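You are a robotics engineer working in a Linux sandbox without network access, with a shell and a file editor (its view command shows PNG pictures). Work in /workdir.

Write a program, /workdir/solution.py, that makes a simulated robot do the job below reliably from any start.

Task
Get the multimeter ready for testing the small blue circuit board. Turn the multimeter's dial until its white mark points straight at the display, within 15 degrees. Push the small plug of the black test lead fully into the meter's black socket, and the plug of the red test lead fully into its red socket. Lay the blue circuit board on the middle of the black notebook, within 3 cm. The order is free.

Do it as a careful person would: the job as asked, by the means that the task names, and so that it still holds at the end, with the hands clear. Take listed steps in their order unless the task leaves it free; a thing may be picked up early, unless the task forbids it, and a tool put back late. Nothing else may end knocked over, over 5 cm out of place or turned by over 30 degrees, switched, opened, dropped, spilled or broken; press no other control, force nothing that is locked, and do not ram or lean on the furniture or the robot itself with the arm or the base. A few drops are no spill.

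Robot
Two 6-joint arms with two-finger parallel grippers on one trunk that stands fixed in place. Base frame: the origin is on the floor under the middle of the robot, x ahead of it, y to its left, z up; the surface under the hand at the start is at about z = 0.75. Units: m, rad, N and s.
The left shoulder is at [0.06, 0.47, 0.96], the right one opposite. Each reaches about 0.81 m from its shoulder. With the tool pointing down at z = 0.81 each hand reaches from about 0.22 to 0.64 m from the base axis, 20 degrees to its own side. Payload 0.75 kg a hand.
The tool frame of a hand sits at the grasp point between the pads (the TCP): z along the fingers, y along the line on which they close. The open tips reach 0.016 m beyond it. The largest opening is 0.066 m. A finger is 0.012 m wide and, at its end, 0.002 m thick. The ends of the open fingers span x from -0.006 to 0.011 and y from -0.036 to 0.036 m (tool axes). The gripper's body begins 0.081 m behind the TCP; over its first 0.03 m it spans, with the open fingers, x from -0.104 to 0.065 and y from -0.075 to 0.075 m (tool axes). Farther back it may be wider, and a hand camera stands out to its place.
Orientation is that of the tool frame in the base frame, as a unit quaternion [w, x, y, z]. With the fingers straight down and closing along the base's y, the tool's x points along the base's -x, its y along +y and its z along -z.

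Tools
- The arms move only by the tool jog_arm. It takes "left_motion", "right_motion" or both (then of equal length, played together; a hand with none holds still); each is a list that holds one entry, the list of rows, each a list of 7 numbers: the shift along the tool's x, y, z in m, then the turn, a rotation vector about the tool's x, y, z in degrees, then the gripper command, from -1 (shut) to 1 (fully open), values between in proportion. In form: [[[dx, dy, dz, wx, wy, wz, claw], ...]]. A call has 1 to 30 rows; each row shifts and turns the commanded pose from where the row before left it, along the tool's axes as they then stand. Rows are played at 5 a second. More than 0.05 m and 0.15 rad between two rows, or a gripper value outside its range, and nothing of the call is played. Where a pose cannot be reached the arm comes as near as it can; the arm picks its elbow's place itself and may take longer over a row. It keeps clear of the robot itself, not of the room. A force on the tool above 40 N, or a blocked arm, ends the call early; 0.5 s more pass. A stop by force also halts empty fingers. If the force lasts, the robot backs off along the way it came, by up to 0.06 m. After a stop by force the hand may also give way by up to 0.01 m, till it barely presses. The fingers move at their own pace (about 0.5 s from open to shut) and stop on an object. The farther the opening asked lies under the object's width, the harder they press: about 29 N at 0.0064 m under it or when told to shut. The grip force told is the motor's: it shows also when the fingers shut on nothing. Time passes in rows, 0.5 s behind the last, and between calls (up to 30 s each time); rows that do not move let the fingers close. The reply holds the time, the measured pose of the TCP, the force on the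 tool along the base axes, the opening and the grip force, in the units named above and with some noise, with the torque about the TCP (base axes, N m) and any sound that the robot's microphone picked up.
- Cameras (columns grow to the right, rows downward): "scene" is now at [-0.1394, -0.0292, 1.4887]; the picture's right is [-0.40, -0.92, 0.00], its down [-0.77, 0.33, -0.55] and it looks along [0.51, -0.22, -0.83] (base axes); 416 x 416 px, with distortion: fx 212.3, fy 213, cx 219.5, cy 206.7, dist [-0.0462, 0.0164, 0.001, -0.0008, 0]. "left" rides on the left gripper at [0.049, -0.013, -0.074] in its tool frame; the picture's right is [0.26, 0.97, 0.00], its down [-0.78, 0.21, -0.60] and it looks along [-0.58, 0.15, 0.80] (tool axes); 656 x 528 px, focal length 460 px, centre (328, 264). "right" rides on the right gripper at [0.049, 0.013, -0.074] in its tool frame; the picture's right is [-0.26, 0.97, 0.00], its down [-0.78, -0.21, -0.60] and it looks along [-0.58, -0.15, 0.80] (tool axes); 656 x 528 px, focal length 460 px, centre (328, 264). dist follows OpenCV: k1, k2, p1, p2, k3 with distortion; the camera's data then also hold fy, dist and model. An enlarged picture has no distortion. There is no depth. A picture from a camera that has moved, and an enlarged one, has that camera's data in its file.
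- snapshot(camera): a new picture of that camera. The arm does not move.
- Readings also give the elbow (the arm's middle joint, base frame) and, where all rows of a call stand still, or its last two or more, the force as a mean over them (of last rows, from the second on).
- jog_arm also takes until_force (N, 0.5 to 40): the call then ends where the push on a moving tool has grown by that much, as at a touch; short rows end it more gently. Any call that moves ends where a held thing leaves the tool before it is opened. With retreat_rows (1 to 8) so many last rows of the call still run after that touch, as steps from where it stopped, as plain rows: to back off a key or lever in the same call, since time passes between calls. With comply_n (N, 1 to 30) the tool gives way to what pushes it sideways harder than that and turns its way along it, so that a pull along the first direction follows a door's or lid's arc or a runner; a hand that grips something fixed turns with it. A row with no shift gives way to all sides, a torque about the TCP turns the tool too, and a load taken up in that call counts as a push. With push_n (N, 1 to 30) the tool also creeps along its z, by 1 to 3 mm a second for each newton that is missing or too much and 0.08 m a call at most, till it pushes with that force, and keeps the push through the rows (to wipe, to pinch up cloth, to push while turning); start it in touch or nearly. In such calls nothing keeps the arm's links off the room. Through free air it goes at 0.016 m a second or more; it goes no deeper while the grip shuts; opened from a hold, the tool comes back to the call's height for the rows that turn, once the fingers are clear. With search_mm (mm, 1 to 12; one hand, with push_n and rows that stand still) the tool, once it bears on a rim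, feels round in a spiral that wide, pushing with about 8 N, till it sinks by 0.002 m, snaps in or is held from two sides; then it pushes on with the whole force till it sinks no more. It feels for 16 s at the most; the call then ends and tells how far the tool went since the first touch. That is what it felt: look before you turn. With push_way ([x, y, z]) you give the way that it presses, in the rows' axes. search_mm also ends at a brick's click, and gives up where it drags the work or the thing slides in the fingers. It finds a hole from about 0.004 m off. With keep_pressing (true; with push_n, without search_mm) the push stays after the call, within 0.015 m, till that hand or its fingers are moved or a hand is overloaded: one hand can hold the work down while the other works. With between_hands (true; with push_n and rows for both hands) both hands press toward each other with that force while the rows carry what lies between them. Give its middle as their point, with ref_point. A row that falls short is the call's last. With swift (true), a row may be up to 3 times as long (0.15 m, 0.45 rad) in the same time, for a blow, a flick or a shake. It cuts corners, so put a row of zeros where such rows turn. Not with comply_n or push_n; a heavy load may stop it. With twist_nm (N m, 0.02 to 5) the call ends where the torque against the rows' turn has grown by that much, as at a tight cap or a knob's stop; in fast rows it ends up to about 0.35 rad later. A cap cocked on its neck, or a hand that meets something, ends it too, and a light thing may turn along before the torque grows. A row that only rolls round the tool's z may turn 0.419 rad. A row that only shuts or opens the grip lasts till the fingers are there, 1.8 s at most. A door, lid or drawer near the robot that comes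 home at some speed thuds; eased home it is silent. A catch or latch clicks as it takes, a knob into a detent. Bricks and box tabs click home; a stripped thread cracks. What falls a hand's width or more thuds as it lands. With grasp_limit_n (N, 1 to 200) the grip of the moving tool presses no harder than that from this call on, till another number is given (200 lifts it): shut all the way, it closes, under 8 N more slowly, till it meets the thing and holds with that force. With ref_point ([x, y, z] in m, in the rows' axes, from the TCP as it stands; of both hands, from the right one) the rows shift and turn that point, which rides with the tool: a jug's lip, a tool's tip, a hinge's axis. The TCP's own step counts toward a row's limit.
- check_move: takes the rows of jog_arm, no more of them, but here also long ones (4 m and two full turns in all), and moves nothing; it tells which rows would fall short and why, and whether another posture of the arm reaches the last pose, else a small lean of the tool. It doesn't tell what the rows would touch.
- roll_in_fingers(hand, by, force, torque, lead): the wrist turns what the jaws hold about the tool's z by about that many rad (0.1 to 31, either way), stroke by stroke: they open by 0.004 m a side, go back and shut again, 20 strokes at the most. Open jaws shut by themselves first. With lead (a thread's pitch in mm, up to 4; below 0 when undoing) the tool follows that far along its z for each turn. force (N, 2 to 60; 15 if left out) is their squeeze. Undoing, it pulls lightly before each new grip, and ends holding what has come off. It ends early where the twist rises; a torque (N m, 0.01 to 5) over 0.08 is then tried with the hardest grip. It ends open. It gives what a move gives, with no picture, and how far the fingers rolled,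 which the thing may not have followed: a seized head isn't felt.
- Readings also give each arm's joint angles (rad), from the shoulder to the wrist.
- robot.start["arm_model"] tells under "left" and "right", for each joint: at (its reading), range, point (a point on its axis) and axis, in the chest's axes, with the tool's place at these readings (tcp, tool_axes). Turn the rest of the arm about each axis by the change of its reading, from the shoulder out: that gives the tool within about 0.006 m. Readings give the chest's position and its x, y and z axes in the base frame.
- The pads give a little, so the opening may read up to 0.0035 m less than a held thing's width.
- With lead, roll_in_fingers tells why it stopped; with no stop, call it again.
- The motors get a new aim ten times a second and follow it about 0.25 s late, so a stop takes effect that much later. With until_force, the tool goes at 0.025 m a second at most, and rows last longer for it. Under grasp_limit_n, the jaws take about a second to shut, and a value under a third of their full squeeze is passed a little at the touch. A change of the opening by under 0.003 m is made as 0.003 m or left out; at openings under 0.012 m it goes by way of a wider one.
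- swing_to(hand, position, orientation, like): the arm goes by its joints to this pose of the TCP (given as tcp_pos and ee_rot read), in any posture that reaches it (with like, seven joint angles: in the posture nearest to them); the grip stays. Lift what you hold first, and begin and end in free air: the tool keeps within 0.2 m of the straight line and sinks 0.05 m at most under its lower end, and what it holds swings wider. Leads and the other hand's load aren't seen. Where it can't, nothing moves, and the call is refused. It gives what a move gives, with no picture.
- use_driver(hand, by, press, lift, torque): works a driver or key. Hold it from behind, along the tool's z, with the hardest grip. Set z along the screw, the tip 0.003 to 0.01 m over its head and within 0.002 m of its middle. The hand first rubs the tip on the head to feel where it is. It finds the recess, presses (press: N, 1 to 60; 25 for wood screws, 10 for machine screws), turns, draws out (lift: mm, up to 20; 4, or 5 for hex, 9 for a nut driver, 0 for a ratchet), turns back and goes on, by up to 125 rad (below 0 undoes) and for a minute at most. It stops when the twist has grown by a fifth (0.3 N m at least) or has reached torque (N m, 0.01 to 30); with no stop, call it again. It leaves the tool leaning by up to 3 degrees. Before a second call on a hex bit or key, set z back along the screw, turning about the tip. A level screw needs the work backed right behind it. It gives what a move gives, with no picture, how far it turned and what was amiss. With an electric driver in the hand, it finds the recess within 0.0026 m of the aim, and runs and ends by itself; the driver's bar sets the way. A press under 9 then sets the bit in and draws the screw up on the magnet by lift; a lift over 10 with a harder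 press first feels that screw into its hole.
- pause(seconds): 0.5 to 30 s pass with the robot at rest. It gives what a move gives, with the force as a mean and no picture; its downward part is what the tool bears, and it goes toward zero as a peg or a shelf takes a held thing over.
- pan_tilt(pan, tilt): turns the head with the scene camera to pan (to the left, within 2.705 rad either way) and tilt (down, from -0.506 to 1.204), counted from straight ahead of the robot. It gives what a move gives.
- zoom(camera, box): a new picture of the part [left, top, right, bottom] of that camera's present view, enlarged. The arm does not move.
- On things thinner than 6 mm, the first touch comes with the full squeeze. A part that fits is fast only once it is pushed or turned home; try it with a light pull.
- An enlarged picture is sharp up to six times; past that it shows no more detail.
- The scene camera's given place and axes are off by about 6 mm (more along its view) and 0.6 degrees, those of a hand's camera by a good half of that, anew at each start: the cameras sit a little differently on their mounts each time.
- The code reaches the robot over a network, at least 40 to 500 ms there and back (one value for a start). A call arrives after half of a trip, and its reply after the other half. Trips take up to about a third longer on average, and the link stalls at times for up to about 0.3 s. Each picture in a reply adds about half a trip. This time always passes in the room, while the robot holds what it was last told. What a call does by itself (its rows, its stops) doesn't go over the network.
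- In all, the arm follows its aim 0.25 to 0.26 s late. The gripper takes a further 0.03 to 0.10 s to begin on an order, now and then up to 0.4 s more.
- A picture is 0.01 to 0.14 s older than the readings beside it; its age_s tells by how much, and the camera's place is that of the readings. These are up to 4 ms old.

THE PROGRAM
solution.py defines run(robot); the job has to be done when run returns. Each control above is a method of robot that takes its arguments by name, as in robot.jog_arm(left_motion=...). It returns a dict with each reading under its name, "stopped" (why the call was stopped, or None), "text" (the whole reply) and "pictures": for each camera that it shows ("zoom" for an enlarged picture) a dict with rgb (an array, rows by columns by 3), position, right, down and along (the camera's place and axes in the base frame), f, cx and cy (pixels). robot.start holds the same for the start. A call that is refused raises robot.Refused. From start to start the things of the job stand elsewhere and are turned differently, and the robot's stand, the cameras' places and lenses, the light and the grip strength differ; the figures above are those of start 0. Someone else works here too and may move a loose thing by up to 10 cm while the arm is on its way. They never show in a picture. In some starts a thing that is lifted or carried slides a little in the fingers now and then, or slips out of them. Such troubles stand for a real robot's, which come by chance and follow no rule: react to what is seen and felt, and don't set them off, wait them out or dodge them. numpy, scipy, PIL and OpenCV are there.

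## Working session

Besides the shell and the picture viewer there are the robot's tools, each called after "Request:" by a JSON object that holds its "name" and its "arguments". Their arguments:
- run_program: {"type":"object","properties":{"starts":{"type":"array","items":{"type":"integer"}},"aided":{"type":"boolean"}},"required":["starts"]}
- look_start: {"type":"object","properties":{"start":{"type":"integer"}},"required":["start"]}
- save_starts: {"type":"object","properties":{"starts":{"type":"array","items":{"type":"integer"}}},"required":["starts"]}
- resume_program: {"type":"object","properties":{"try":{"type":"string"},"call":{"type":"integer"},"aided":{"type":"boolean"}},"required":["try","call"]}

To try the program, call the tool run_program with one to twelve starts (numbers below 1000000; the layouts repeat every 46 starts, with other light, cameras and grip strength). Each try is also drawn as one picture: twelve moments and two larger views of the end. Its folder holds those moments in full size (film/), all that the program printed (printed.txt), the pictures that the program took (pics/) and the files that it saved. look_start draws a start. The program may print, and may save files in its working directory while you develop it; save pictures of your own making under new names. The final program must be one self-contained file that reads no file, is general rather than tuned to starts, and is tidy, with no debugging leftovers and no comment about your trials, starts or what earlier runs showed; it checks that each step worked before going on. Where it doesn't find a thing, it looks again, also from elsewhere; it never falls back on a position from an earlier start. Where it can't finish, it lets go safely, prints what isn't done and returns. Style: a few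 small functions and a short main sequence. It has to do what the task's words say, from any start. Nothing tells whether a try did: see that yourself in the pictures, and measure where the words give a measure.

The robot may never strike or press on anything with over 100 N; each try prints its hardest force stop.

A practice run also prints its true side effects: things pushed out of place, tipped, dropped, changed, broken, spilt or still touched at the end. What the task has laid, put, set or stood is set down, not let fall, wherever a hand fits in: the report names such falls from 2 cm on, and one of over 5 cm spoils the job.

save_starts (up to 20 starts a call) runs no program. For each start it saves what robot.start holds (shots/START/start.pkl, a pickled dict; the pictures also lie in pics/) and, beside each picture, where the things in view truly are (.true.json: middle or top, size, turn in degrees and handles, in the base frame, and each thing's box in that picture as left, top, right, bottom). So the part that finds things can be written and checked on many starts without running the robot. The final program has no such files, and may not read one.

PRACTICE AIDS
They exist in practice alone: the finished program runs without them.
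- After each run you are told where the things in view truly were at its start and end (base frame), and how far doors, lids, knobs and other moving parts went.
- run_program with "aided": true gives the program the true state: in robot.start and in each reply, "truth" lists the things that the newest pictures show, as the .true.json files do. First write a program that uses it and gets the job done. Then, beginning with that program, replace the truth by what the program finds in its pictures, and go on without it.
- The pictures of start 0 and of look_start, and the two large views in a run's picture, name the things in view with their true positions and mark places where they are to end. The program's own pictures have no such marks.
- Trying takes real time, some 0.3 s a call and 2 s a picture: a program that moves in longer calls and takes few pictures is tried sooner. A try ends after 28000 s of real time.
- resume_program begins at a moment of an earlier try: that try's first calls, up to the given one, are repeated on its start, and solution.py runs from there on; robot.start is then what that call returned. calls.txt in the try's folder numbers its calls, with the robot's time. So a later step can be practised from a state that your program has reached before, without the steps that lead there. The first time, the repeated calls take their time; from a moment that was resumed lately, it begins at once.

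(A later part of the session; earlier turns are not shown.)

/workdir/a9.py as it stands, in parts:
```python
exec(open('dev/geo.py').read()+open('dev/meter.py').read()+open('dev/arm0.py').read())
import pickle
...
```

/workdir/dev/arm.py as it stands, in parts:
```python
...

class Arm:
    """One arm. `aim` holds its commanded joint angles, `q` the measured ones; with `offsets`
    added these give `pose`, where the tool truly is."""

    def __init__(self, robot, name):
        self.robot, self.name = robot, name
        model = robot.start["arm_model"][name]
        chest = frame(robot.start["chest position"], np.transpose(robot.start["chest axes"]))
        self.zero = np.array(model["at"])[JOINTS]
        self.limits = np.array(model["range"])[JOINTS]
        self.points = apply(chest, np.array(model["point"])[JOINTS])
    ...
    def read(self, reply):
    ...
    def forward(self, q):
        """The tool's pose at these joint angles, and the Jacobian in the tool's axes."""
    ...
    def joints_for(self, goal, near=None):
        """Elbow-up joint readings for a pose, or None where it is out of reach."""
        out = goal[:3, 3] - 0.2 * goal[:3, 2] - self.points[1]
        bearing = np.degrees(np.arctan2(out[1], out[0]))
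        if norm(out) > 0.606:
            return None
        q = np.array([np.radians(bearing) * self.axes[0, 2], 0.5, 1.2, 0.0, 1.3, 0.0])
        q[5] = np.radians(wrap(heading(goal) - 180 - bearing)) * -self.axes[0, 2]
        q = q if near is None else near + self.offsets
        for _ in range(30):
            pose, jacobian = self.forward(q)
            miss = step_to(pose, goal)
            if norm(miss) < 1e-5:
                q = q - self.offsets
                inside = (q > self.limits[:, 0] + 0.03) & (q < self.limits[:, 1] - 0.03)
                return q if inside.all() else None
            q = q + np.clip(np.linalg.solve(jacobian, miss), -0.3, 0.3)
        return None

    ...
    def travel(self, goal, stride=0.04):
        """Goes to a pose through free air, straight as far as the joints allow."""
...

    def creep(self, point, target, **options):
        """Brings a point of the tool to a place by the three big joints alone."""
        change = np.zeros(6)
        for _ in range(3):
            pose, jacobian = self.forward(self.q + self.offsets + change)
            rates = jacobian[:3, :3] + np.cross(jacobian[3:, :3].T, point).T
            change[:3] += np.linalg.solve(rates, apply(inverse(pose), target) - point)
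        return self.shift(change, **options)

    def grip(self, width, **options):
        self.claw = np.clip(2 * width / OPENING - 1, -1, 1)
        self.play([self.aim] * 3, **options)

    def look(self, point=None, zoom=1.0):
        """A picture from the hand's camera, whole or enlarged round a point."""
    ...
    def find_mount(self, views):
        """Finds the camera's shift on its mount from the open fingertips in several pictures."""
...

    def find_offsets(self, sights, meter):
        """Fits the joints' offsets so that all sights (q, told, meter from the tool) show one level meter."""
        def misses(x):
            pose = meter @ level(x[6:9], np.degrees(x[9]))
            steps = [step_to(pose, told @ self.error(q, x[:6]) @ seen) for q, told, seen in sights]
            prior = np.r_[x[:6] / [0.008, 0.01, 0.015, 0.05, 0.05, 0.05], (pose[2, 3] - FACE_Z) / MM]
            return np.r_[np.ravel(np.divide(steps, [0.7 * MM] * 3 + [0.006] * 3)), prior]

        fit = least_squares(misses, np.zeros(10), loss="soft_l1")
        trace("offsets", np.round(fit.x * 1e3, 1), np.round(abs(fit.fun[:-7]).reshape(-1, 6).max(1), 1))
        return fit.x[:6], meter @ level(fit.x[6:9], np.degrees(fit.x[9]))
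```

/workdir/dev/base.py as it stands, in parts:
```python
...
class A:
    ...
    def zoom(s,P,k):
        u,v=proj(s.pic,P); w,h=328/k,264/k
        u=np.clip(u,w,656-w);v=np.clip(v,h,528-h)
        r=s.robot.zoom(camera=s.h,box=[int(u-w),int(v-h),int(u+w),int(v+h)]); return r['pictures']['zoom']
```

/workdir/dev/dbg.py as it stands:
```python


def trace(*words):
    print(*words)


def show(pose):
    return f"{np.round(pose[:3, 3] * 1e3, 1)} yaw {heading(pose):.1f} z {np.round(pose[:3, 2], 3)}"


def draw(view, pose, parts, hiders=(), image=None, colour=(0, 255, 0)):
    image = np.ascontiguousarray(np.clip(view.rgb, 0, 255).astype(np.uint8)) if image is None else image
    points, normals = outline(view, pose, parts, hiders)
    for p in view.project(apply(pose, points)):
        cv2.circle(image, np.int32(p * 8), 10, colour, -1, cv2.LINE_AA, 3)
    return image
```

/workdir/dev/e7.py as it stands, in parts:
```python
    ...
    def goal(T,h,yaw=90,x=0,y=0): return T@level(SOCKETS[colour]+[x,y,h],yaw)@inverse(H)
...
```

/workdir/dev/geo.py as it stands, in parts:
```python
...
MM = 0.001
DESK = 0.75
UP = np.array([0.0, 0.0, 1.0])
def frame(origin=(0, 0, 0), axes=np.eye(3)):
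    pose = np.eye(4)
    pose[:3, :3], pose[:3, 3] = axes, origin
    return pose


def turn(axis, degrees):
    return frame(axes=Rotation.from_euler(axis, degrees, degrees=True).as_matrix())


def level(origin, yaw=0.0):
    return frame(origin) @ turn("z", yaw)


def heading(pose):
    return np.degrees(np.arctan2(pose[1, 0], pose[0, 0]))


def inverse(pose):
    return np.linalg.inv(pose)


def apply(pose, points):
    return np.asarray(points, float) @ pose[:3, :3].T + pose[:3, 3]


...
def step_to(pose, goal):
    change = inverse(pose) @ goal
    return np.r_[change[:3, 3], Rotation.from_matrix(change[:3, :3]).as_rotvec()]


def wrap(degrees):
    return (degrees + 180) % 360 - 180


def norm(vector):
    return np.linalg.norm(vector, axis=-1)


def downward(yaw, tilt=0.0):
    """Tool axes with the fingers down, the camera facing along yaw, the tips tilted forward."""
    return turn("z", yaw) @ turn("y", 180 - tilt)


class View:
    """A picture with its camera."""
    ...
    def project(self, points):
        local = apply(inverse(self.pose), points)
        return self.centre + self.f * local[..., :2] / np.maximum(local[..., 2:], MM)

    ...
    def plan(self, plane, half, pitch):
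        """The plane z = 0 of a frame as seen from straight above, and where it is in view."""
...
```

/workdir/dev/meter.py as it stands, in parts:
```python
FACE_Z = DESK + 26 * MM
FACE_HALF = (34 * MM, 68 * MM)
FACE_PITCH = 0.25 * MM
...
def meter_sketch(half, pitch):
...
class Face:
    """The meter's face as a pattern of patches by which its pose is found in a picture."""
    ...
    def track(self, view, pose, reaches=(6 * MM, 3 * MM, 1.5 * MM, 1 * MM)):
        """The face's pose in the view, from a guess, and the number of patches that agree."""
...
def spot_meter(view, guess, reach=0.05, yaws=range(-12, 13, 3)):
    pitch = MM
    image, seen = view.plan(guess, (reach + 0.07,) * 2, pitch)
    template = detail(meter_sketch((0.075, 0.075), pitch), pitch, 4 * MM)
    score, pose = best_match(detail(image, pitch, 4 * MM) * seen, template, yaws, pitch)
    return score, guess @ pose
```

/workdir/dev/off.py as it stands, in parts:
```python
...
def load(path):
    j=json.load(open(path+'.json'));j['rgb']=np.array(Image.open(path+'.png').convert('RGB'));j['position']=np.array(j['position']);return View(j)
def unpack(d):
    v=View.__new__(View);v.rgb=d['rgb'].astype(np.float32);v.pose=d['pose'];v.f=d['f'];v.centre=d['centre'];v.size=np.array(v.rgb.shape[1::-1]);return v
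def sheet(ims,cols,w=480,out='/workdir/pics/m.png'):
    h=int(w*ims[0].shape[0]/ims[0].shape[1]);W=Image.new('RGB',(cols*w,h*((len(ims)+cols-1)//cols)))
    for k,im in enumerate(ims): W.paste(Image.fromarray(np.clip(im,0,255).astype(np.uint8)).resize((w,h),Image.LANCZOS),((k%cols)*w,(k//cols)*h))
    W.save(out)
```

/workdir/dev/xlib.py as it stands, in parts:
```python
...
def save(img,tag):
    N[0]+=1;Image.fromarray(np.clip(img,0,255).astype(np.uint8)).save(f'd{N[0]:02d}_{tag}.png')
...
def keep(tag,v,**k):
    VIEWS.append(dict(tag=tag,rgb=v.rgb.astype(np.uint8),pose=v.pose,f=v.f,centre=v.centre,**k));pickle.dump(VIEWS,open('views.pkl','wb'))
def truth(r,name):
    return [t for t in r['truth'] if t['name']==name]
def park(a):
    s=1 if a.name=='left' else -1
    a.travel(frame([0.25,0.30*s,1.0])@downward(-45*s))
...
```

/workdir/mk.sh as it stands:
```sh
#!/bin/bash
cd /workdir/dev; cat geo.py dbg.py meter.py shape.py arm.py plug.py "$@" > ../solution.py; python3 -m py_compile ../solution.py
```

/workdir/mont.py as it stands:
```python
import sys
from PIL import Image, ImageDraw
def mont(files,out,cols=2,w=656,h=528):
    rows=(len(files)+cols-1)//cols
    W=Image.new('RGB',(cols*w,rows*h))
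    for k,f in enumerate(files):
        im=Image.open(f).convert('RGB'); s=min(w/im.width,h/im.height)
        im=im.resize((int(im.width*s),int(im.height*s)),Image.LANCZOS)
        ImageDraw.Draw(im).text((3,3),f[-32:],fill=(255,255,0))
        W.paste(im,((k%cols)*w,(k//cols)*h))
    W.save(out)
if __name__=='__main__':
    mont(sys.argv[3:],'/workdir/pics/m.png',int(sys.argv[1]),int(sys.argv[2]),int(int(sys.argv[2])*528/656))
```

View /workdir/pics/m.png

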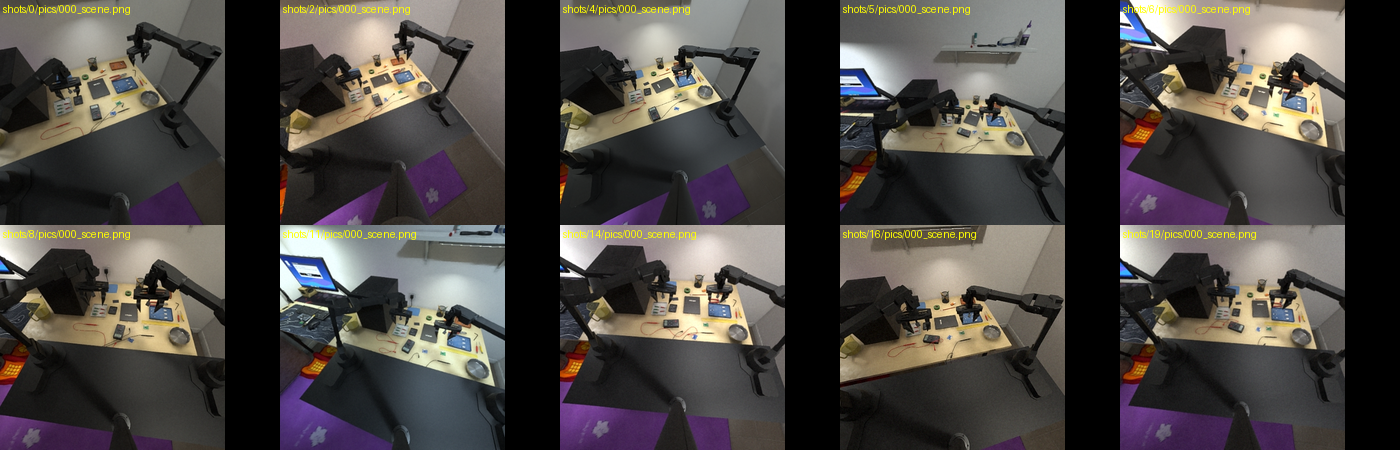

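```bash
cd /workdir; python3 - <<'E'
s=open('dev/arm.py').read()
i=s.index('    def creep(');j=s.index('    def grip(')
s=s[:i]+s[j:]
i=s.index('    def find_offsets(')
s=s[:i]+'''    def find_offsets(self, sights, meter):
        """Fits the joints' offsets so that all sights (q, meter from the tool) show one level meter."""
        def misses(x):
            pose = meter @ level(x[6:9], np.degrees(x[9]))
            steps = [step_to(pose, self.forward(q + x[:6])[0] @ frame(self.mount) @ seen) for q, seen in sights]
            prior = np.r_[x[:6] / [0.008, 0.01, 0.015, 0.05, 0.05, 0.05], (pose[2, 3] - FACE_Z) / (2 * MM)]
            return np.r_[np.ravel(np.divide(steps, [0.7 * MM] * 3 + [0.006] * 3)), prior]

        fit = least_squares(misses, np.r_[self.offsets, np.zeros(4)], loss="soft_l1", f_scale=2, x_scale=0.01)
        trace("offsets", np.round(fit.x * 1e3, 1), np.round(abs(fit.fun[:-7]).reshape(-1, 6).max(1), 1))
        return fit.x[:6], meter @ level(fit.x[6:9], np.degrees(fit.x[9]))

    def bearing(self, point):
        out = point - self.points[1]
        return np.degrees(np.arctan2(out[1], out[0]))

    def clearance(self, pose, blocks):
        """How near the hand's body and the forearm come to the desk or to a block (pose, half sizes)."""
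        wrist = apply(pose, [0, 0, -0.2])
        forearm = np.linspace(wrist, self.points[1] + 0.15 * UP, 12)[:, None] + grid((-0.04, 0.04, 2), (-0.04, 0.04, 2), (-0.04, 0, 1))
        points = np.vstack([apply(pose, HAND), *forearm])
        gaps = [norm(np.maximum(abs(apply(inverse(block), points)) - half, 0)).min() for block, half in blocks]
        return min(gaps + [points[:, 2].min() - DESK - 10 * MM])

    def viewpoints(self, target, blocks, distance, slant=28):
        """Reachable poses (with their joint angles) that show a target above the fingertips, steepest first."""
        ray = turn("y", -slant)[:3, 2]
        found = []
        for lean in (-20, -5, 10, 25):
            for spin in (0, 55, -55, 110, -110):
                pose = frame(target) @ downward(self.bearing(target), lean) @ turn("z", spin)
                for stretch in (1, 1.3):
                    placed = pose @ frame(-self.lens.pose[:3, 3] - ray * distance * stretch)
                    q = self.joints_for(placed)
                    if q is not None and self.clearance(placed, blocks) > 0.03:
                        found.append((pose[2, :3] @ ray + 0.001 * abs(spin), placed, q))
                        break
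        return [entry[1:] for entry in sorted(found, key=lambda entry: entry[0]) if entry[0] < -0.5]
'''
s=s.replace("\n\nclass Arm:","""HAND = np.vstack([grid((-0.104, 0.065, 9), (-0.075, 0.075, 8), (-0.081, -0.16, 3)),
                  grid((0.03, 0.07, 3), (-0.03, 0.03, 3), (-0.058, 0, 1))])


class Arm:""",1).replace("10.4])\nHAND","10.4])\nHAND")
s=s.replace("        out = goal[:3, 3] - 0.2 * goal[:3, 2] - self.points[1]\n        bearing = np.degrees(np.arctan2(out[1], out[0]))\n        if norm(out) > 0.606:","        wrist = apply(goal, [0, 0, -0.2])\n        bearing = self.bearing(wrist)\n        if norm(wrist - self.points[1]) > 0.604:")
open('dev/arm.py','w').write(s)
g=open('dev/geo.py').read()
g=g.replace("def downward(","""def grid(*spans):
    return np.reshape(np.meshgrid(*[np.linspace(*span) for span in spans]), (len(spans), -1)).T


def downward(""")
open('dev/geo.py','w').write(g)
E
sed -n 1,14p dev/arm.py
cat > dev/e12.py <<'E'
TOWER=[(frame([0.62,0.44,0.93]),np.array([0.2,0.2,0.19]))]
def varied(poses,count):
    chosen=poses[:1]
    while len(chosen)<min(count,len(poses)):
        chosen.append(max(poses,key=lambda e:min(norm((e[1]-c[1])*[1,1,1,1,1,0.5]) for c in chosen)))
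    return chosen
def scene_zoom(robot,point,half):
    v=View(robot.start['pictures']['scene']) if False else SC[0]
    m=v.project(np.array(point));h=half*v.f
    r=robot.zoom(camera='scene',box=np.int32(np.clip([*(m-h),*(m+h)],0,415)).tolist())
    return View(r['pictures']['zoom']),r
SC=[None]
def run(robot):
    global trace
    arms=[Arm(robot,'left'),Arm(robot,'right')]
    d=truth(robot.start,'range dial')[0];m=truth(robot.start,'multimeter')[0]
    T0=level([*d['pivot'][:2],FACE_Z],m['yaw'])
    for a in arms: park(a)
    r=robot.pan_tilt(pan=0.0,tilt=0.98);r=robot.snapshot(camera='scene');SC[0]=View(r['pictures']['scene']);keep('scene',SC[0],truth=r['truth'])
    for p in [(0.33,0.12),(0.33,-0.16),(0.56,0.12),(0.56,-0.16)]:
        v,r=scene_zoom(robot,[*p,DESK],0.2);keep('zoom',v,truth=r['truth'])
    v,r=scene_zoom(robot,[0.5,0.2,DESK],0.4);keep('wide',v,truth=r['truth'])
    F=Face(meter_sketch(FACE_HALF,FACE_PITCH))
    out=[]
    log=trace;trace=lambda *w:out.append(w)
    for a in arms:
        T=T0;S=[];V=[];ns=[]
        for pose,q in varied(a.viewpoints(T0[:3,3],TOWER,0.18),4):
            a.travel(pose);v=a.look();V.append(v);s,G=spot_meter(v,T);G,n=F.track(v,G);ns.append(int(n))
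            keep('cal',v,arm=a.name,q=a.q,tool=a.pose,T=G,guess=T,n=n)
            if n>=8:
                S.append((a.q,inverse(a.pose)@G));a.offsets,T=a.find_offsets(S,T)
        a.mount=a.find_mount(V)
        if S: a.offsets,T=a.find_offsets(S,T)
        log(a.name,ns,np.round(a.mount*1e3,1),*out[-1][1:])
        s=1 if a.name=='left' else -1
        for p in [(0.40,0.12*s),(0.25,0.13*s)]:
            poses=a.viewpoints(np.array([*p,DESK]),TOWER,0.3,22)
            pose=min(poses,key=lambda e:abs(wrap(heading(e[0])-180))+100*(1+e[0][2,2]))[0]
            a.travel(pose)
            r=robot.snapshot(camera=a.name);v=View(r['pictures'][a.name]);v.pose=a.pose@frame(a.mount)@inverse(a.forward(a.q)[0])@v.pose
            keep('over',v,arm=a.name,tool=a.pose,truth=r['truth'],T=T,T0=T0)
        park(a)
E
./mk.sh xlib.py e12.py
```

```text
JOINTS = [0, 1, 3, 4, 5, 6]
OPENING = 66 * MM
TIP = np.array([2.8, 0.0, 16.0]) * MM
WIGGLE = np.array([0, 0, 0, 0, 0, 0.025])
STIFFNESS = np.array([43, 265, 227, 10, 37, 10.4])
HAND = np.vstack([grid((-0.104, 0.065, 9), (-0.075, 0.075, 8), (-0.081, -0.16, 3)),
                  grid((0.03, 0.07, 3), (-0.03, 0.03, 3), (-0.058, 0, 1))])


class Arm:
    """One arm. `aim` holds its commanded joint angles, `q` the measured ones; with `offsets`
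    added these give `pose`, where the tool truly is."""
```

Request:
{"name": "run_program", "arguments": {"starts": [1,6], "aided": true}}

```text
start 1: the program ran to its end; ended at 66 s after 35 calls; force stops 0; side effects: none; picture: runs/016_start1/film.png
truly, at the start (base frame, m): range dial middle [0.417, 0.065, 0.78], turned to 45.0 degrees (shut 0.0, open 270.0); multimeter middle [0.417, 0.069, 0.763], turned 4.0 degrees; test lead plug middle [0.38, -0.029, 0.757], turned -94.0 degrees; salvaged circuit board middle [0.42, -0.127, 0.754], turned -109.0 degrees; notebook middle [0.583, -0.048, 0.756], turned -89.0 degrees; test probe middle [0.341, -0.21, 0.756], turned -90.0 degrees; spare circuit board middle [0.42, -0.19, 0.754], turned -90.0 degrees; test lead middle [0.35, 0.198, 0.752]; test probe middle [0.403, 0.24, 0.755], turned -89.0 degrees; ruler middle [0.476, -0.31, 0.751], turned -90.0 degrees; glass fuse middle [0.542, -0.253, 0.757], turned -98.0 degrees; small battery middle [0.529, 0.188, 0.759], turned -78.0 degrees; case screw middle [0.552, 0.107, 0.756], turned 50.0 degrees; small battery middle [0.511, 0.246, 0.759], turned -87.0 degrees; case screw middle [0.566, 0.097, 0.756], turned -50.0 degrees; steel parts dish middle [0.35, -0.43, 0.771], turned -90.0 degrees
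truly, at the end (base frame, m): range dial middle [0.417, 0.065, 0.78], turned to 45.0 degrees (shut 0.0, open 270.0); test lead plug middle [0.3, 0.027, 0.757], turned 80.0 degrees; multimeter middle [0.417, 0.069, 0.763], turned 4.0 degrees; test lead plug middle [0.38, -0.029, 0.757], turned -94.0 degrees; salvaged circuit board middle [0.42, -0.127, 0.754], turned -109.0 degrees; notebook middle [0.583, -0.048, 0.756], turned -89.0 degrees; test probe middle [0.341, -0.21, 0.756], turned -90.0 degrees; steel parts dish middle [0.35, -0.43, 0.771], turned -90.0 degrees; test lead middle [0.35, 0.198, 0.752]; test probe middle [0.403, 0.24, 0.755], turned -89.0 degrees; spare circuit board middle [0.42, -0.19, 0.754], turned -90.0 degrees; ruler middle [0.476, -0.31, 0.751], turned -90.0 degrees; small battery middle [0.511, 0.246, 0.759], turned -87.0 degrees; small battery middle [0.545, 0.245, 0.759], turned -91.0 degrees; small battery middle [0.529, 0.188, 0.759], turned -78.0 degrees; glass fuse middle [0.542, -0.253, 0.757], turned -98.0 degrees
truly, parts that move: range dial turns from 0 (shut) to 270 (open) degrees: 45 at the start, 45 to 45 on the way, 45 at the end
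left [0, 13, 13, 11] [ 1.2 -0.1 -6.4] [ -0.   -2.2  -1.9  96.8 -24.2 -92.5   0.1  -1.    2.3   2.7] [1.  2.  1.3]
right [13, 0, 0, 14] [-1.7  0.4  0.8] [ -0.   -2.7  -7.7  69.4 -33.6  11.2   0.2   1.6   0.2  -3.5] [0.4 0.4]

start 6: the program ran to its end; ended at 87 s after 35 calls; force stops 0; side effects: none; picture: runs/016_start6/film.png
truly, at the start (base frame, m): range dial middle [0.306, 0.128, 0.78], turned to 45.0 degrees (shut 0.0, open 270.0); multimeter middle [0.308, 0.132, 0.763], turned -29.0 degrees; salvaged circuit board middle [0.364, -0.047, 0.754], turned 32.0 degrees; notebook middle [0.52, 0.014, 0.756], turned -92.0 degrees; test probe middle [0.352, 0.29, 0.755], turned -90.0 degrees; test lead middle [0.344, 0.351, 0.754]; small battery middle [0.461, 0.296, 0.759], turned -87.0 degrees; small battery middle [0.479, 0.238, 0.759], turned -78.0 degrees; small battery middle [0.495, 0.295, 0.759], turned -91.0 degrees; battery tray middle [0.51, 0.27, 0.758], turned -88.0 degrees; small battery middle [0.524, 0.239, 0.759], turned -98.0 degrees; case screw middle [0.502, 0.158, 0.756], turned 50.0 degrees; small battery middle [0.529, 0.295, 0.759], turned -95.0 degrees; test probe middle [0.291, -0.16, 0.756], turned -90.0 degrees; case screw middle [0.516, 0.147, 0.756], turned -50.0 degrees; case screw middle [0.529, 0.156, 0.756], turned 5.0 degrees
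truly, at the end (base frame, m): range dial middle [0.306, 0.128, 0.78], turned to 45.0 degrees (shut 0.0, open 270.0); test lead plug middle [0.222, -0.068, 0.757], turned 130.0 degrees; multimeter middle [0.308, 0.132, 0.763], turned -29.0 degrees; test lead plug middle [0.278, 0.249, 0.757], turned -154.0 degrees; salvaged circuit board middle [0.364, -0.047, 0.754], turned 32.0 degrees; notebook middle [0.52, 0.014, 0.756], turned -92.0 degrees; steel parts dish middle [0.3, -0.38, 0.771], turned -90.0 degrees; test probe middle [0.352, 0.29, 0.755], turned -90.0 degrees; test lead middle [0.344, 0.351, 0.754]; test probe middle [0.291, -0.16, 0.756], turned -90.0 degrees; ruler middle [0.426, -0.26, 0.751], turned -90.0 degrees; spare circuit board middle [0.37, -0.14, 0.754], turned -90.0 degrees; small battery middle [0.461, 0.296, 0.759], turned -87.0 degrees; small battery middle [0.479, 0.238, 0.759], turned -78.0 degrees; small battery middle [0.495, 0.295, 0.759], turned -91.0 degrees; glass fuse middle [0.492, -0.202, 0.757], turned -98.0 degrees
truly, parts that move: range dial turns from 0 (shut) to 270 (open) degrees: 45 at the start, 45 to 45 on the way, 45 at the end
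left [14, 12, 11, 14] [-1.4  2.7 -2.7] [ -0.    0.6  -5.3  -2.7   0.8 -90.    1.1  -0.5   1.3 -37.3] [2.8 1.4 1.5 1.5]
right [14, 11, 8, 13] [ 7.6  1.9 -9.6] [ -0.   -1.9   2.4 -22.3  -3.4   7.4   4.1  -5.3   0.5 -49. ] [0.8 1.4 1.6 1.2]
```

```bash
cd /workdir; cat > a13.py <<'E'
exec(''.join(open(f'dev/{n}.py').read() for n in ('geo','off')))
V=pickle.load(open(sys.argv[1]+'/views.pkl','rb'))
ims=[cv2.resize(d['rgb'],(656,528)) for d in V if d['tag'] in sys.argv[2].split(',')]
sheet(ims,int(sys.argv[3]),int(sys.argv[4]))
E
python3 a13.py runs/016_start1 cal,over 4 380
```

```text
(no output)
```

View /workdir/pics/m.png

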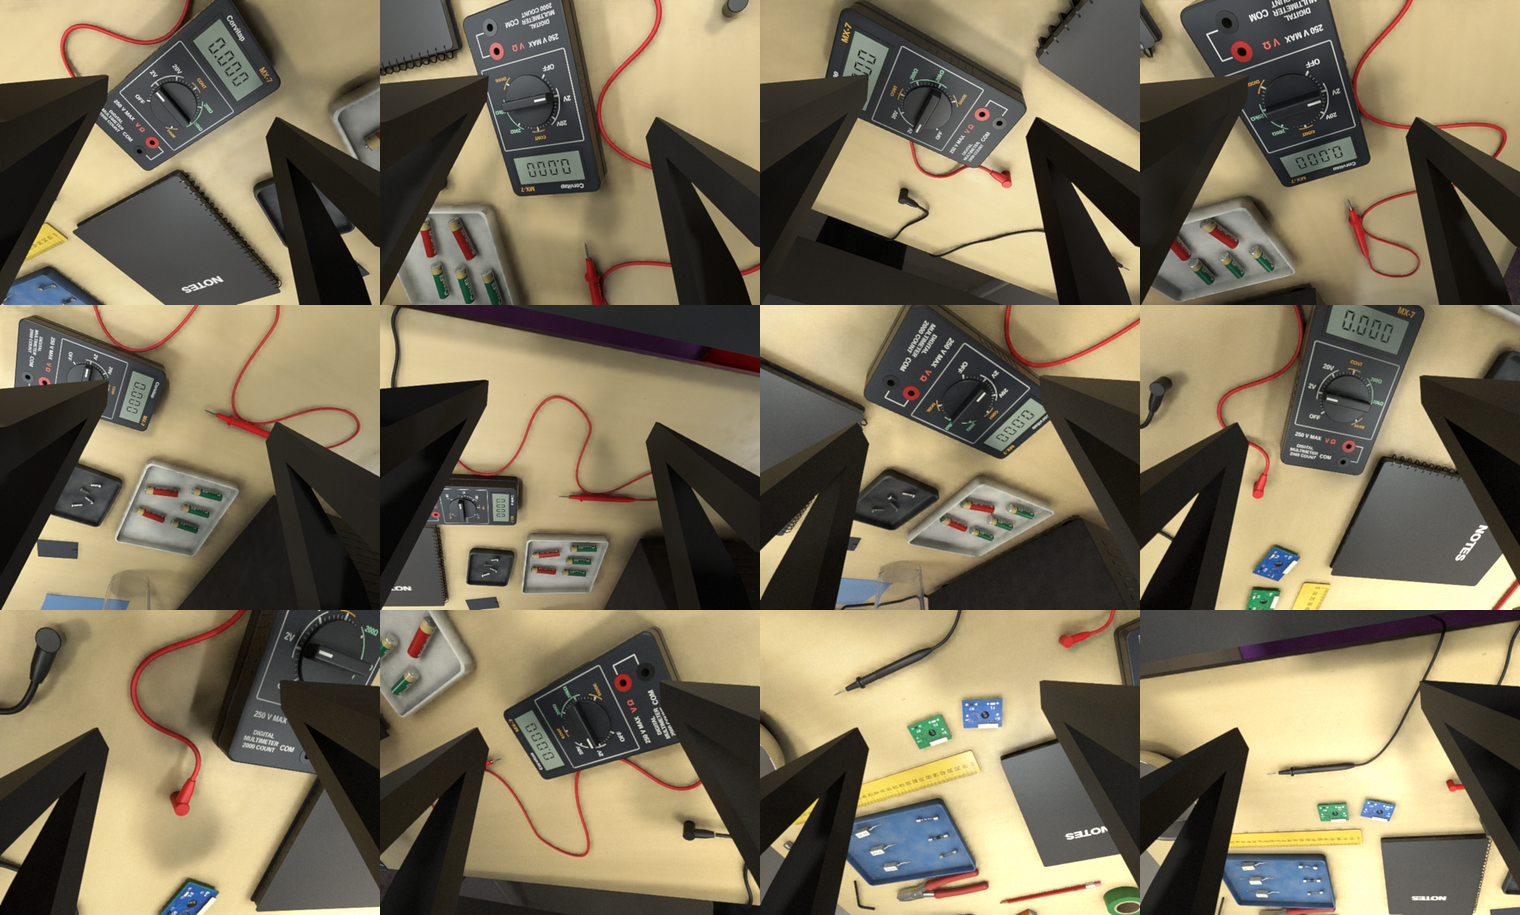

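```bash
cd /workdir; cat > a14.py <<'E'
exec(''.join(open(f'dev/{n}.py').read() for n in ('geo','dbg','meter','shape','off')))
V=pickle.load(open(sys.argv[1]+'/views.pkl','rb'));F=Face(meter_sketch(FACE_HALF,FACE_PITCH));ims=[]
for d in V:
    if d['tag']!='cal': continue
    v=unpack(d);s,G=spot_meter(v,d['guess']);G2,n=F.track(v,G)
    print(d['arm'],np.round(d['q'],2),show(d['tool']),'| guess',show(d['guess'])[:34],'| spot',round(s,2),show(G)[:34],n,np.round(v.project(d['guess'][:3,3])))
    ims.append(v.plan(G,(0.07,0.07),0.0004)[0])
sheet(ims,4,350)
E
python3 a14.py runs/016_start1; cat runs/016_start1/calls.txt | tr '\n' ';'
```

```text
left [ 0.82  0.7   1.16  0.    1.36 -0.03] [409.3  98.4 867.4] yaw 131.8 z [-0.054  0.057 -0.997] | guess [417.  65. 776.] yaw 4.0 z [0. 0.  | spot 0.2 [502.7 -14.2 776. ] yaw 1.0 z [0.  0 [267. 182.]
left [ 0.93  0.45  1.76 -0.07  0.52  2.07] [364.8  69.3 841.6] yaw -119.9 z [ 0.265 -0.295 -0.918] | guess [417.  65. 776.] yaw 4.0 z [0. 0.  | spot 0.26 [410.3  60.5 776. ] yaw 1.0 z [0.  13 [249. 185.]
left [ 0.8   1.06  0.51 -0.05  1.68 -1.98] [458.6  56.7 862.5] yaw 21.6 z [-0.053  0.059 -0.997] | guess [416.6  53.6 775.3] yaw 5.8 z [0.  | spot 0.35 [418.4  54.8 775.3] yaw 8.8 z [0.  13 [290. 188.]
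left [ 0.91  0.93  0.84 -0.08  1.52  2.05] [392.1  36.5 843.7] yaw -118.6 z [-0.076  0.087 -0.993] | guess [409.9  49.5 774.6] yaw 3.0 z [0.  | spot 0.59 [410.6  55.5 774.6] yaw 3.0 z [0.  11 [263. 159.]
right [ 0.96  0.85  0.93 -0.01  1.19 -0.02] [400.2  14.5 855.7] yaw -123.9 z [ 0.104  0.14  -0.985] | guess [417.  65. 776.] yaw 4.0 z [0. 0.  | spot 0.25 [417.4  45.  776. ] yaw 7.0 z [0.  13 [389. 185.]
right [ 1.04  1.14  0.36 -0.08  1.52  1.96] [378.9  72.9 857.5] yaw 126.8 z [ 0.096  0.136 -0.986] | guess [414.9  73.8 775.9] yaw 4.1 z [0.  | spot 0.21 [483.9   5.5 775.9] yaw 1.1 z [0.  0 [383. 161.]
right [ 1.05  0.75  1.21 -0.12  0.8   2.01] [366.3  55.3 844.9] yaw 128.0 z [ 0.234  0.341 -0.91 ] | guess [414.9  73.8 775.9] yaw 4.1 z [0.  | spot 0.13 [316.5  18.7 775.9] yaw 1.1 z [0.  0 [396. 158.]
right [ 0.93  0.79  1.06 -0.05  0.9  -1.99] [432.6  35.1 865.8] yaw -15.6 z [ 0.237  0.348 -0.907] | guess [414.9  73.8 775.9] yaw 4.1 z [0.  | spot 0.68 [415.8  74.9 775.9] yaw 4.1 z [0.  14 [362. 197.]
1 1.9 s jog_arm;2 3.9 s jog_arm;3 5.1 s pan_tilt;4 5.1 s snapshot;5 5.2 s zoom;6 5.4 s zoom;7 5.5 s zoom;8 5.7 s zoom;9 5.8 s zoom;10 8.4 s jog_arm;11 8.5 s snapshot;12 12.9 s jog_arm;13 13.0 s snapshot;14 21.4 s jog_arm;15 21.5 s snapshot;16 29.8 s jog_arm;17 29.9 s snapshot;18 33.8 s jog_arm;19 33.9 s snapshot;20 35.5 s jog_arm;21 35.5 s snapshot;22 37.2 s jog_arm;23 40.5 s jog_arm;24 40.6 s snapshot;25 44.9 s jog_arm;26 45.0 s snapshot;27 46.5 s jog_arm;28 46.5 s snapshot;29 54.2 s jog_arm;30 54.3 s snapshot;31 62.1 s jog_arm;32 62.2 s snapshot;33 63.8 s jog_arm;34 63.9 s snapshot;35 65.6 s jog_arm;
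```

View /workdir/pics/m.png

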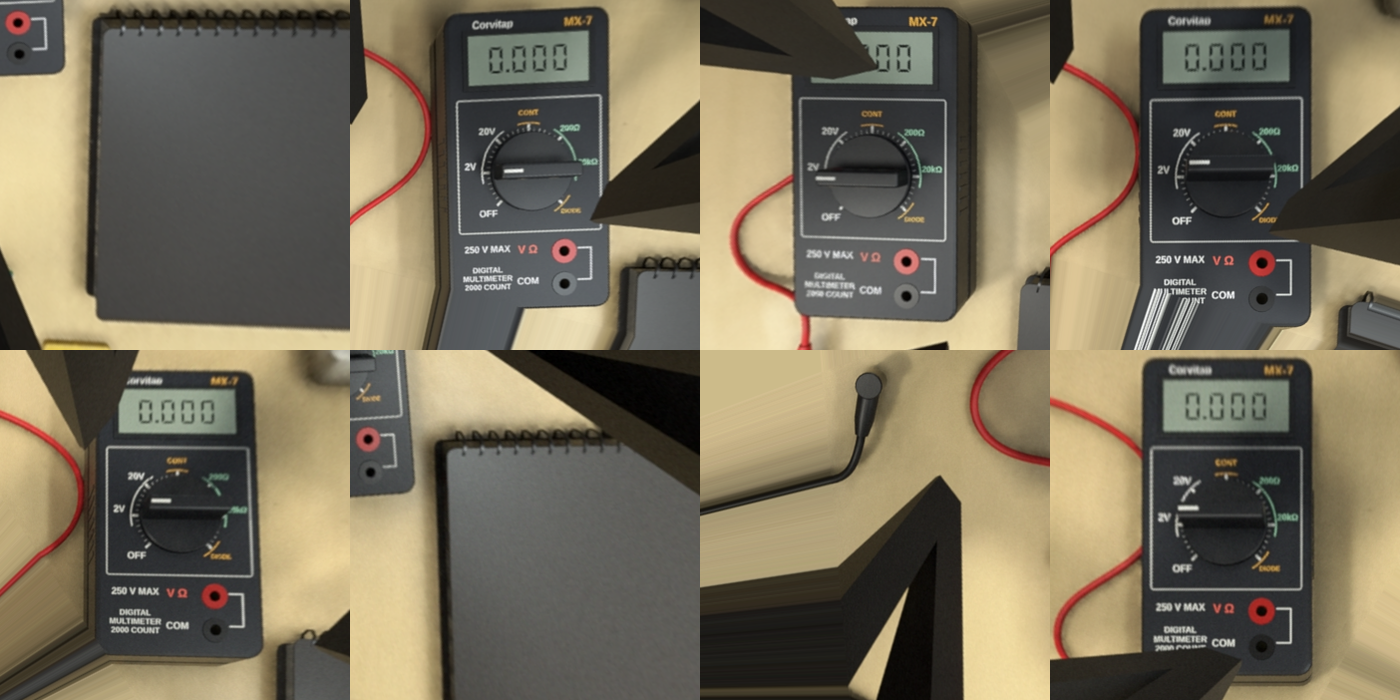

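```bash
cd /workdir; ls runs/016_start1/pics | grep -v true | tr '\n' ' ' | cut -c1-900; echo; for n in 026 028 030; do cat runs/016_start1/pics/${n}_right.json; echo; done; python3 mont.py 3 480 runs/016_start1/pics/026_right.png runs/016_start1/pics/028_right.png runs/016_start1/pics/030_right.png
```

```text
000_left.json 000_left.png 000_right.json 000_right.png 000_scene.json 000_scene.png 005_scene.json 005_scene.png 006_zoom.json 006_zoom.png 007_zoom.json 007_zoom.png 008_zoom.json 008_zoom.png 009_zoom.json 009_zoom.png 010_zoom.json 010_zoom.png 012_left.json 012_left.png 015_left.json 015_left.png 018_left.json 018_left.png 021_left.json 021_left.png 023_left.json 023_left.png 026_left.json 026_left.png 030_right.json 030_right.png 032_right.json 032_right.png 035_right.json 035_right.png 038_right.json 038_right.png 041_right.json 041_right.png 043_right.json 043_right.png 



{"position": [0.3555, -0.0282, 0.9198], "right": [-0.6614, 0.7491, 0.0381], "down": [0.5356, 0.436, 0.7232], "along": [0.5252, 0.4987, -0.6896], "f": 459.9, "cx": 328.0, "cy": 264.0, "age_s": 0.028}cat: runs/016_start1/pics/026_right.json: No such file or directory
cat: runs/016_start1/pics/028_right.json: No such file or directory
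Traceback (most recent call last):
  File "/workdir/mont.py", line 13, in <module>
    mont(sys.argv[3:],'/workdir/pics/m.png',int(sys.argv[1]),int(sys.argv[2]),int(int(sys.argv[2])*528/656))
    ~~~~^^^^^^^^^^^^^^^^^^^^^^^^^^^^^^^^^^^^^^^^^^^^^^^^^^^^^^^^^^^^^^^^^^^^^^^^^^^^^^^^^^^^^^^^^^^^^^^^^^^^
  File "/workdir/mont.py", line 7, in mont
    im=Image.open(f).convert('RGB'); s=min(w/im.width,h/im.height)
       ~~~~~~~~~~^^^
FileNotFoundError: [Errno 2] No such file or directory: 'runs/016_start1/pics/026_right.png'
```

```bash
cd /workdir; for n in 032 035 038; do cat runs/016_start1/pics/${n}_right.json; echo; done; python3 - <<'E'
exec(''.join(open(f'dev/{n}.py').read() for n in ('geo','dbg','off')))
V=pickle.load(open('runs/016_start1/views.pkl','rb'))
for d in V:
    if d['tag']=='cal': print(d['arm'],np.round((inverse(d['tool'])@d['pose'])[:3,3]*1e3,1), np.round(d['pose'][:3,3]*1e3))
E
python3 mont.py 3 480 runs/016_start1/pics/03[258]_right.png
```

```text
{"position": [0.3583, 0.1004, 0.9292], "right": [0.9157, 0.3725, 0.1513], "down": [0.2228, -0.7835, 0.58], "along": [0.3345, -0.4973, -0.8004], "f": 459.9, "cx": 328.0, "cy": 264.0, "age_s": 0.031}
{"position": [0.3301, 0.0658, 0.9174], "right": [0.864, 0.3598, 0.3521], "down": [0.1926, -0.8825, 0.429], "along": [0.4651, -0.3029, -0.8318], "f": 459.9, "cx": 328.0, "cy": 264.0, "age_s": 0.028}
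{"position": [0.462, -0.0226, 0.9328], "right": [-0.3928, -0.844, -0.3651], "down": [-0.8608, 0.1979, 0.4689], "along": [-0.3236, 0.4985, -0.8042], "f": 459.9, "cx": 328.0, "cy": 264.0, "age_s": 0.03}
left [ 47.5 -14.2 -74.2] [371. 120. 945.]
left [ 49.6 -13.  -74.2] [331.  43. 921.]
left [ 47.9 -12.3 -74.2] [503.  81. 936.]
left [ 49.2 -12.6 -74.6] [385. -19. 914.]
right [ 48.3  12.6 -73.7] [356. -28. 920.]
right [ 48.1  13.8 -75.8] [354. 109. 937.]
right [ 47.9  13.1 -76.4] [329.  74. 926.]
right [ 49.   13.5 -73.8] [459. -16. 935.]
```

View /workdir/pics/m.png

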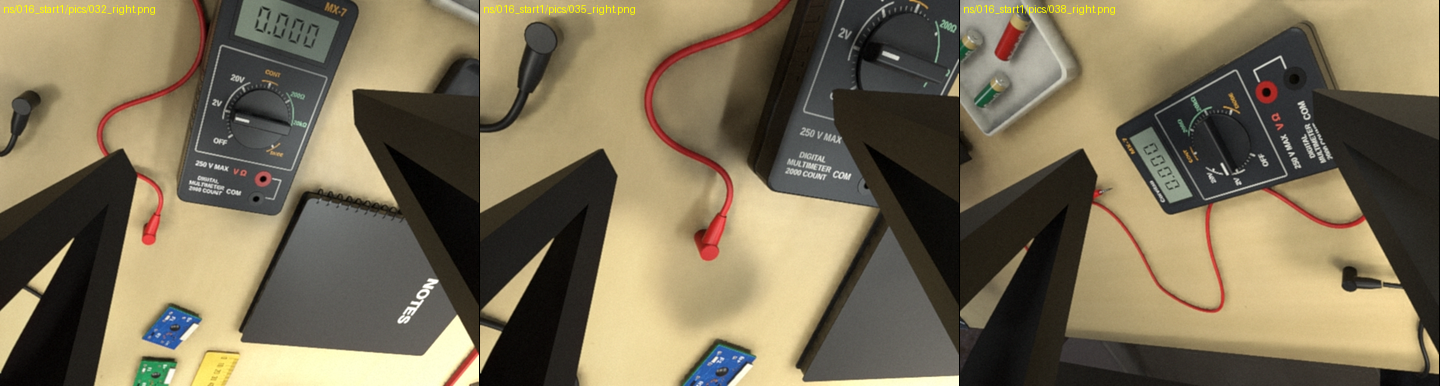

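```bash
cd /workdir; cat > a15.py <<'E'
exec(''.join(open(f'dev/{n}.py').read() for n in ('geo','dbg','meter','shape','off')))
F=Face(meter_sketch(FACE_HALF,FACE_PITCH));ims=[]
T0=level([0.417,0.065,0.776],4)
for n in ('030','032','035','038'):
    v=load(f'runs/016_start1/pics/{n}_right')
    t=json.load(open(f'runs/016_start1/pics/{n}_right.true.json'))
    print(n,v.rgb.shape,t['time_s'])
    for o in t['things']:
        if 'box' in o and any(k in o['name'] for k in('dial','plug','salv')): print('  ',o['name'],o['box'],np.round(v.project(np.array(o['centre']))))
    ims.append(v.plan(T0,(0.12,0.12),0.0006)[0])
sheet(ims,4,380)
E
python3 a15.py
```

```text
Traceback (most recent call last):
  File "/workdir/a15.py", line 6, in <module>
    t=json.load(open(f'runs/016_start1/pics/{n}_right.true.json'))
                ~~~~^^^^^^^^^^^^^^^^^^^^^^^^^^^^^^^^^^^^^^^^^^^^^
FileNotFoundError: [Errno 2] No such file or directory: 'runs/016_start1/pics/030_right.true.json'
```

View /workdir/pics/m.png

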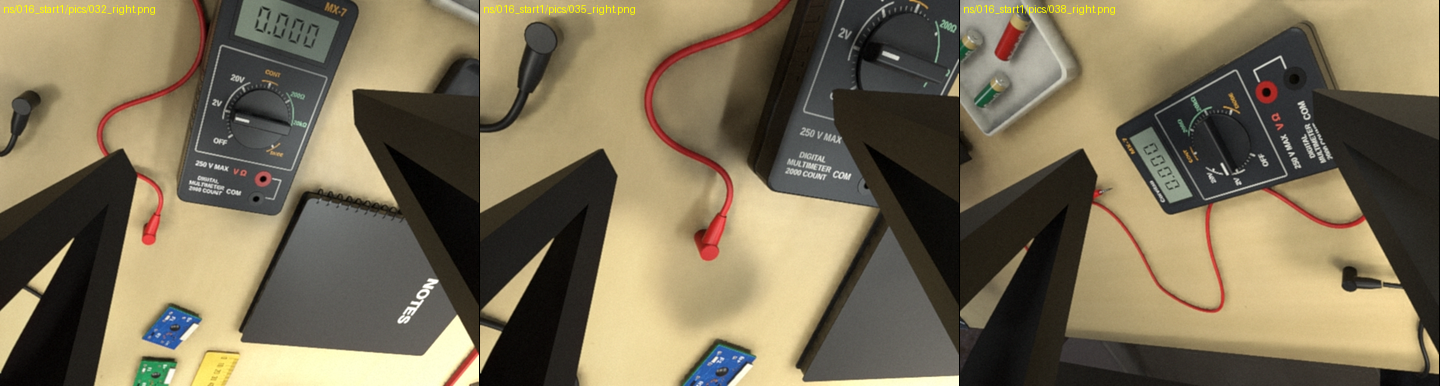

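```bash
cd /workdir; cat > a15.py <<'E'
exec(''.join(open(f'dev/{n}.py').read() for n in ('geo','dbg','meter','shape','off')))
F=Face(meter_sketch(FACE_HALF,FACE_PITCH));ims=[]
T0=level([0.417,0.065,0.776],4)
for n in ('030','032','035','038'):
    v=load(f'runs/016_start1/pics/{n}_right')
    ims.append(v.plan(T0,(0.12,0.12),0.0006)[0])
sheet(ims,4,380)
E
python3 a15.py
```

```text
(no output)
```

View /workdir/pics/m.png

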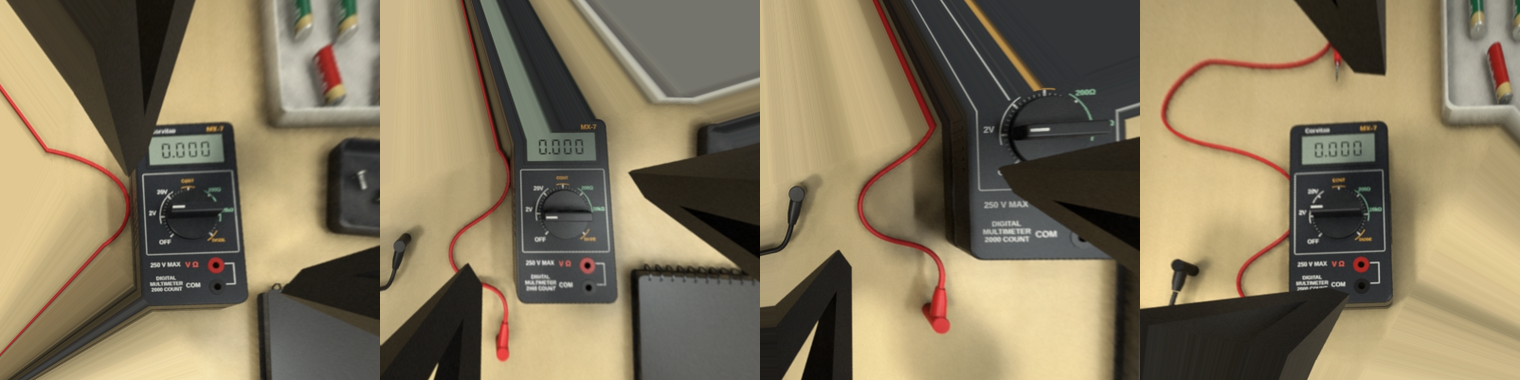

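```bash
cd /workdir; cat > dev/e13.py <<'E'
def run(robot):
    print({k:v for k,v in robot.start.items() if k.startswith('right')})
    for k in range(4):
        r=robot.snapshot(camera='right');p=r['pictures']['right'];print(p['position'],p['along'],p['age_s']);save(p['rgb'],'t')
        if k==0: save(robot.zoom(camera='scene',box=[170,110,330,270])['pictures']['zoom']['rgb'],'s')
        r=robot.pause(seconds=0.5);print(r['right_tcp_pos'],r['right_joint angles'],r['right_ft_force'])
    save(robot.zoom(camera='scene',box=[170,110,330,270])['pictures']['zoom']['rgb'],'s')
E
./mk.sh xlib.py e13.py
```

```text
(no output)
```

Request:
{"name": "resume_program", "arguments": {"try": "016_start1", "call": 27, "aided": true}}

```text
start 1: the program ran to its end; ended at 53 s after 10 calls; force stops 0; side effects: none; picture: runs/017_start1/film.png
truly, at the start (base frame, m): range dial middle [0.417, 0.065, 0.78], turned to 45.0 degrees (shut 0.0, open 270.0); multimeter middle [0.417, 0.069, 0.763], turned 4.0 degrees; test lead plug middle [0.38, -0.029, 0.757], turned -94.0 degrees; salvaged circuit board middle [0.42, -0.127, 0.754], turned -109.0 degrees; notebook middle [0.583, -0.048, 0.756], turned -89.0 degrees; test probe middle [0.341, -0.21, 0.756], turned -90.0 degrees; spare circuit board middle [0.42, -0.19, 0.754], turned -90.0 degrees; test lead middle [0.35, 0.198, 0.752]; test probe middle [0.403, 0.24, 0.755], turned -89.0 degrees; ruler middle [0.476, -0.31, 0.751], turned -90.0 degrees; glass fuse middle [0.542, -0.253, 0.757], turned -98.0 degrees; small battery middle [0.529, 0.188, 0.759], turned -78.0 degrees; case screw middle [0.552, 0.107, 0.756], turned 50.0 degrees; small battery middle [0.511, 0.246, 0.759], turned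 -87.0 degrees; case screw middle [0.566, 0.097, 0.756], turned -50.0 degrees; steel parts dish middle [0.35, -0.43, 0.771], turned -90.0 degrees
truly, at the end (base frame, m): range dial middle [0.417, 0.065, 0.78], turned to 45.0 degrees (shut 0.0, open 270.0); test lead plug middle [0.3, 0.027, 0.757], turned 80.0 degrees; multimeter middle [0.417, 0.069, 0.763], turned 4.0 degrees; test lead plug middle [0.38, -0.029, 0.757], turned -94.0 degrees; salvaged circuit board middle [0.42, -0.127, 0.754], turned -109.0 degrees; notebook middle [0.583, -0.048, 0.756], turned -89.0 degrees; test lead middle [0.35, 0.198, 0.752]; case screw middle [0.552, 0.107, 0.756], turned 50.0 degrees; case screw middle [0.566, 0.097, 0.756], turned -50.0 degrees; test probe middle [0.403, 0.24, 0.755], turned -89.0 degrees; small battery middle [0.529, 0.188, 0.759], turned -78.0 degrees; screw tray middle [0.575, 0.1, 0.756], turned -94.0 degrees; test lead middle [0.226, -0.034, 0.684]; case screw middle [0.579, 0.106, 0.756], turned 5.0 degrees; case screw middle [0.594, 0.094, 0.756], turned -10.0 degrees; spare circuit board middle [0.42, -0.19, 0.754], turned -90.0 degrees
truly, parts that move: range dial turns from 0 (shut) to 270 (open) degrees: 45 at the start, 45 to 45 on the way, 45 at the end
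{'right_tcp_pos': [0.3711, 0.0431, 0.8393], 'right_ee_rot': [0.057, 0.421, 0.886, 0.186], 'right_ft_force': [-2.8, -5.8, -5.1], 'right_ft_torque': [0.39, -0.13, 0.03], 'right_width': 0.066, 'right_gripper_force': 0.1, 'right_joint angles': [1.054, 0.75, 0.0, 1.213, -0.119, 0.799, 2.007], 'right_elbow': [0.183, -0.2541, 1.139], "right joints allow a turn about the tool's z of": [1.047, -5.061]}
[0.3302 0.0659 0.9178] [ 0.4651 -0.3024 -0.8321] 0.018
[0.371, 0.0432, 0.8433] [1.054, 0.745, 0.0, 1.21, -0.119, 0.806, 2.007] [-10.2, -17.5, -1.7]
[0.3305 0.0663 0.9189] [ 0.4642 -0.3043 -0.8318] 0.043
[0.3712, 0.0435, 0.8437] [1.054, 0.745, 0.0, 1.208, -0.119, 0.806, 2.007] [-7.0, -14.1, -1.3]
[0.3306 0.0665 0.9194] [ 0.4647 -0.3036 -0.8318] 0.044
[0.3714, 0.0437, 0.8441] [1.054, 0.745, 0.0, 1.208, -0.119, 0.808, 2.007] [-7.1, -12.1, -1.3]
[0.3309 0.0665 0.9197] [ 0.4652 -0.3029 -0.8318] 0.025
[0.3715, 0.0439, 0.8444] [1.054, 0.745, 0.0, 1.206, -0.119, 0.808, 2.007] [-5.6, -10.5, -0.1]
```

```bash
cd /workdir; python3 mont.py 3 440 $(ls -d runs/* | tail -1)/d0*.png
```

```text
(no output)
```

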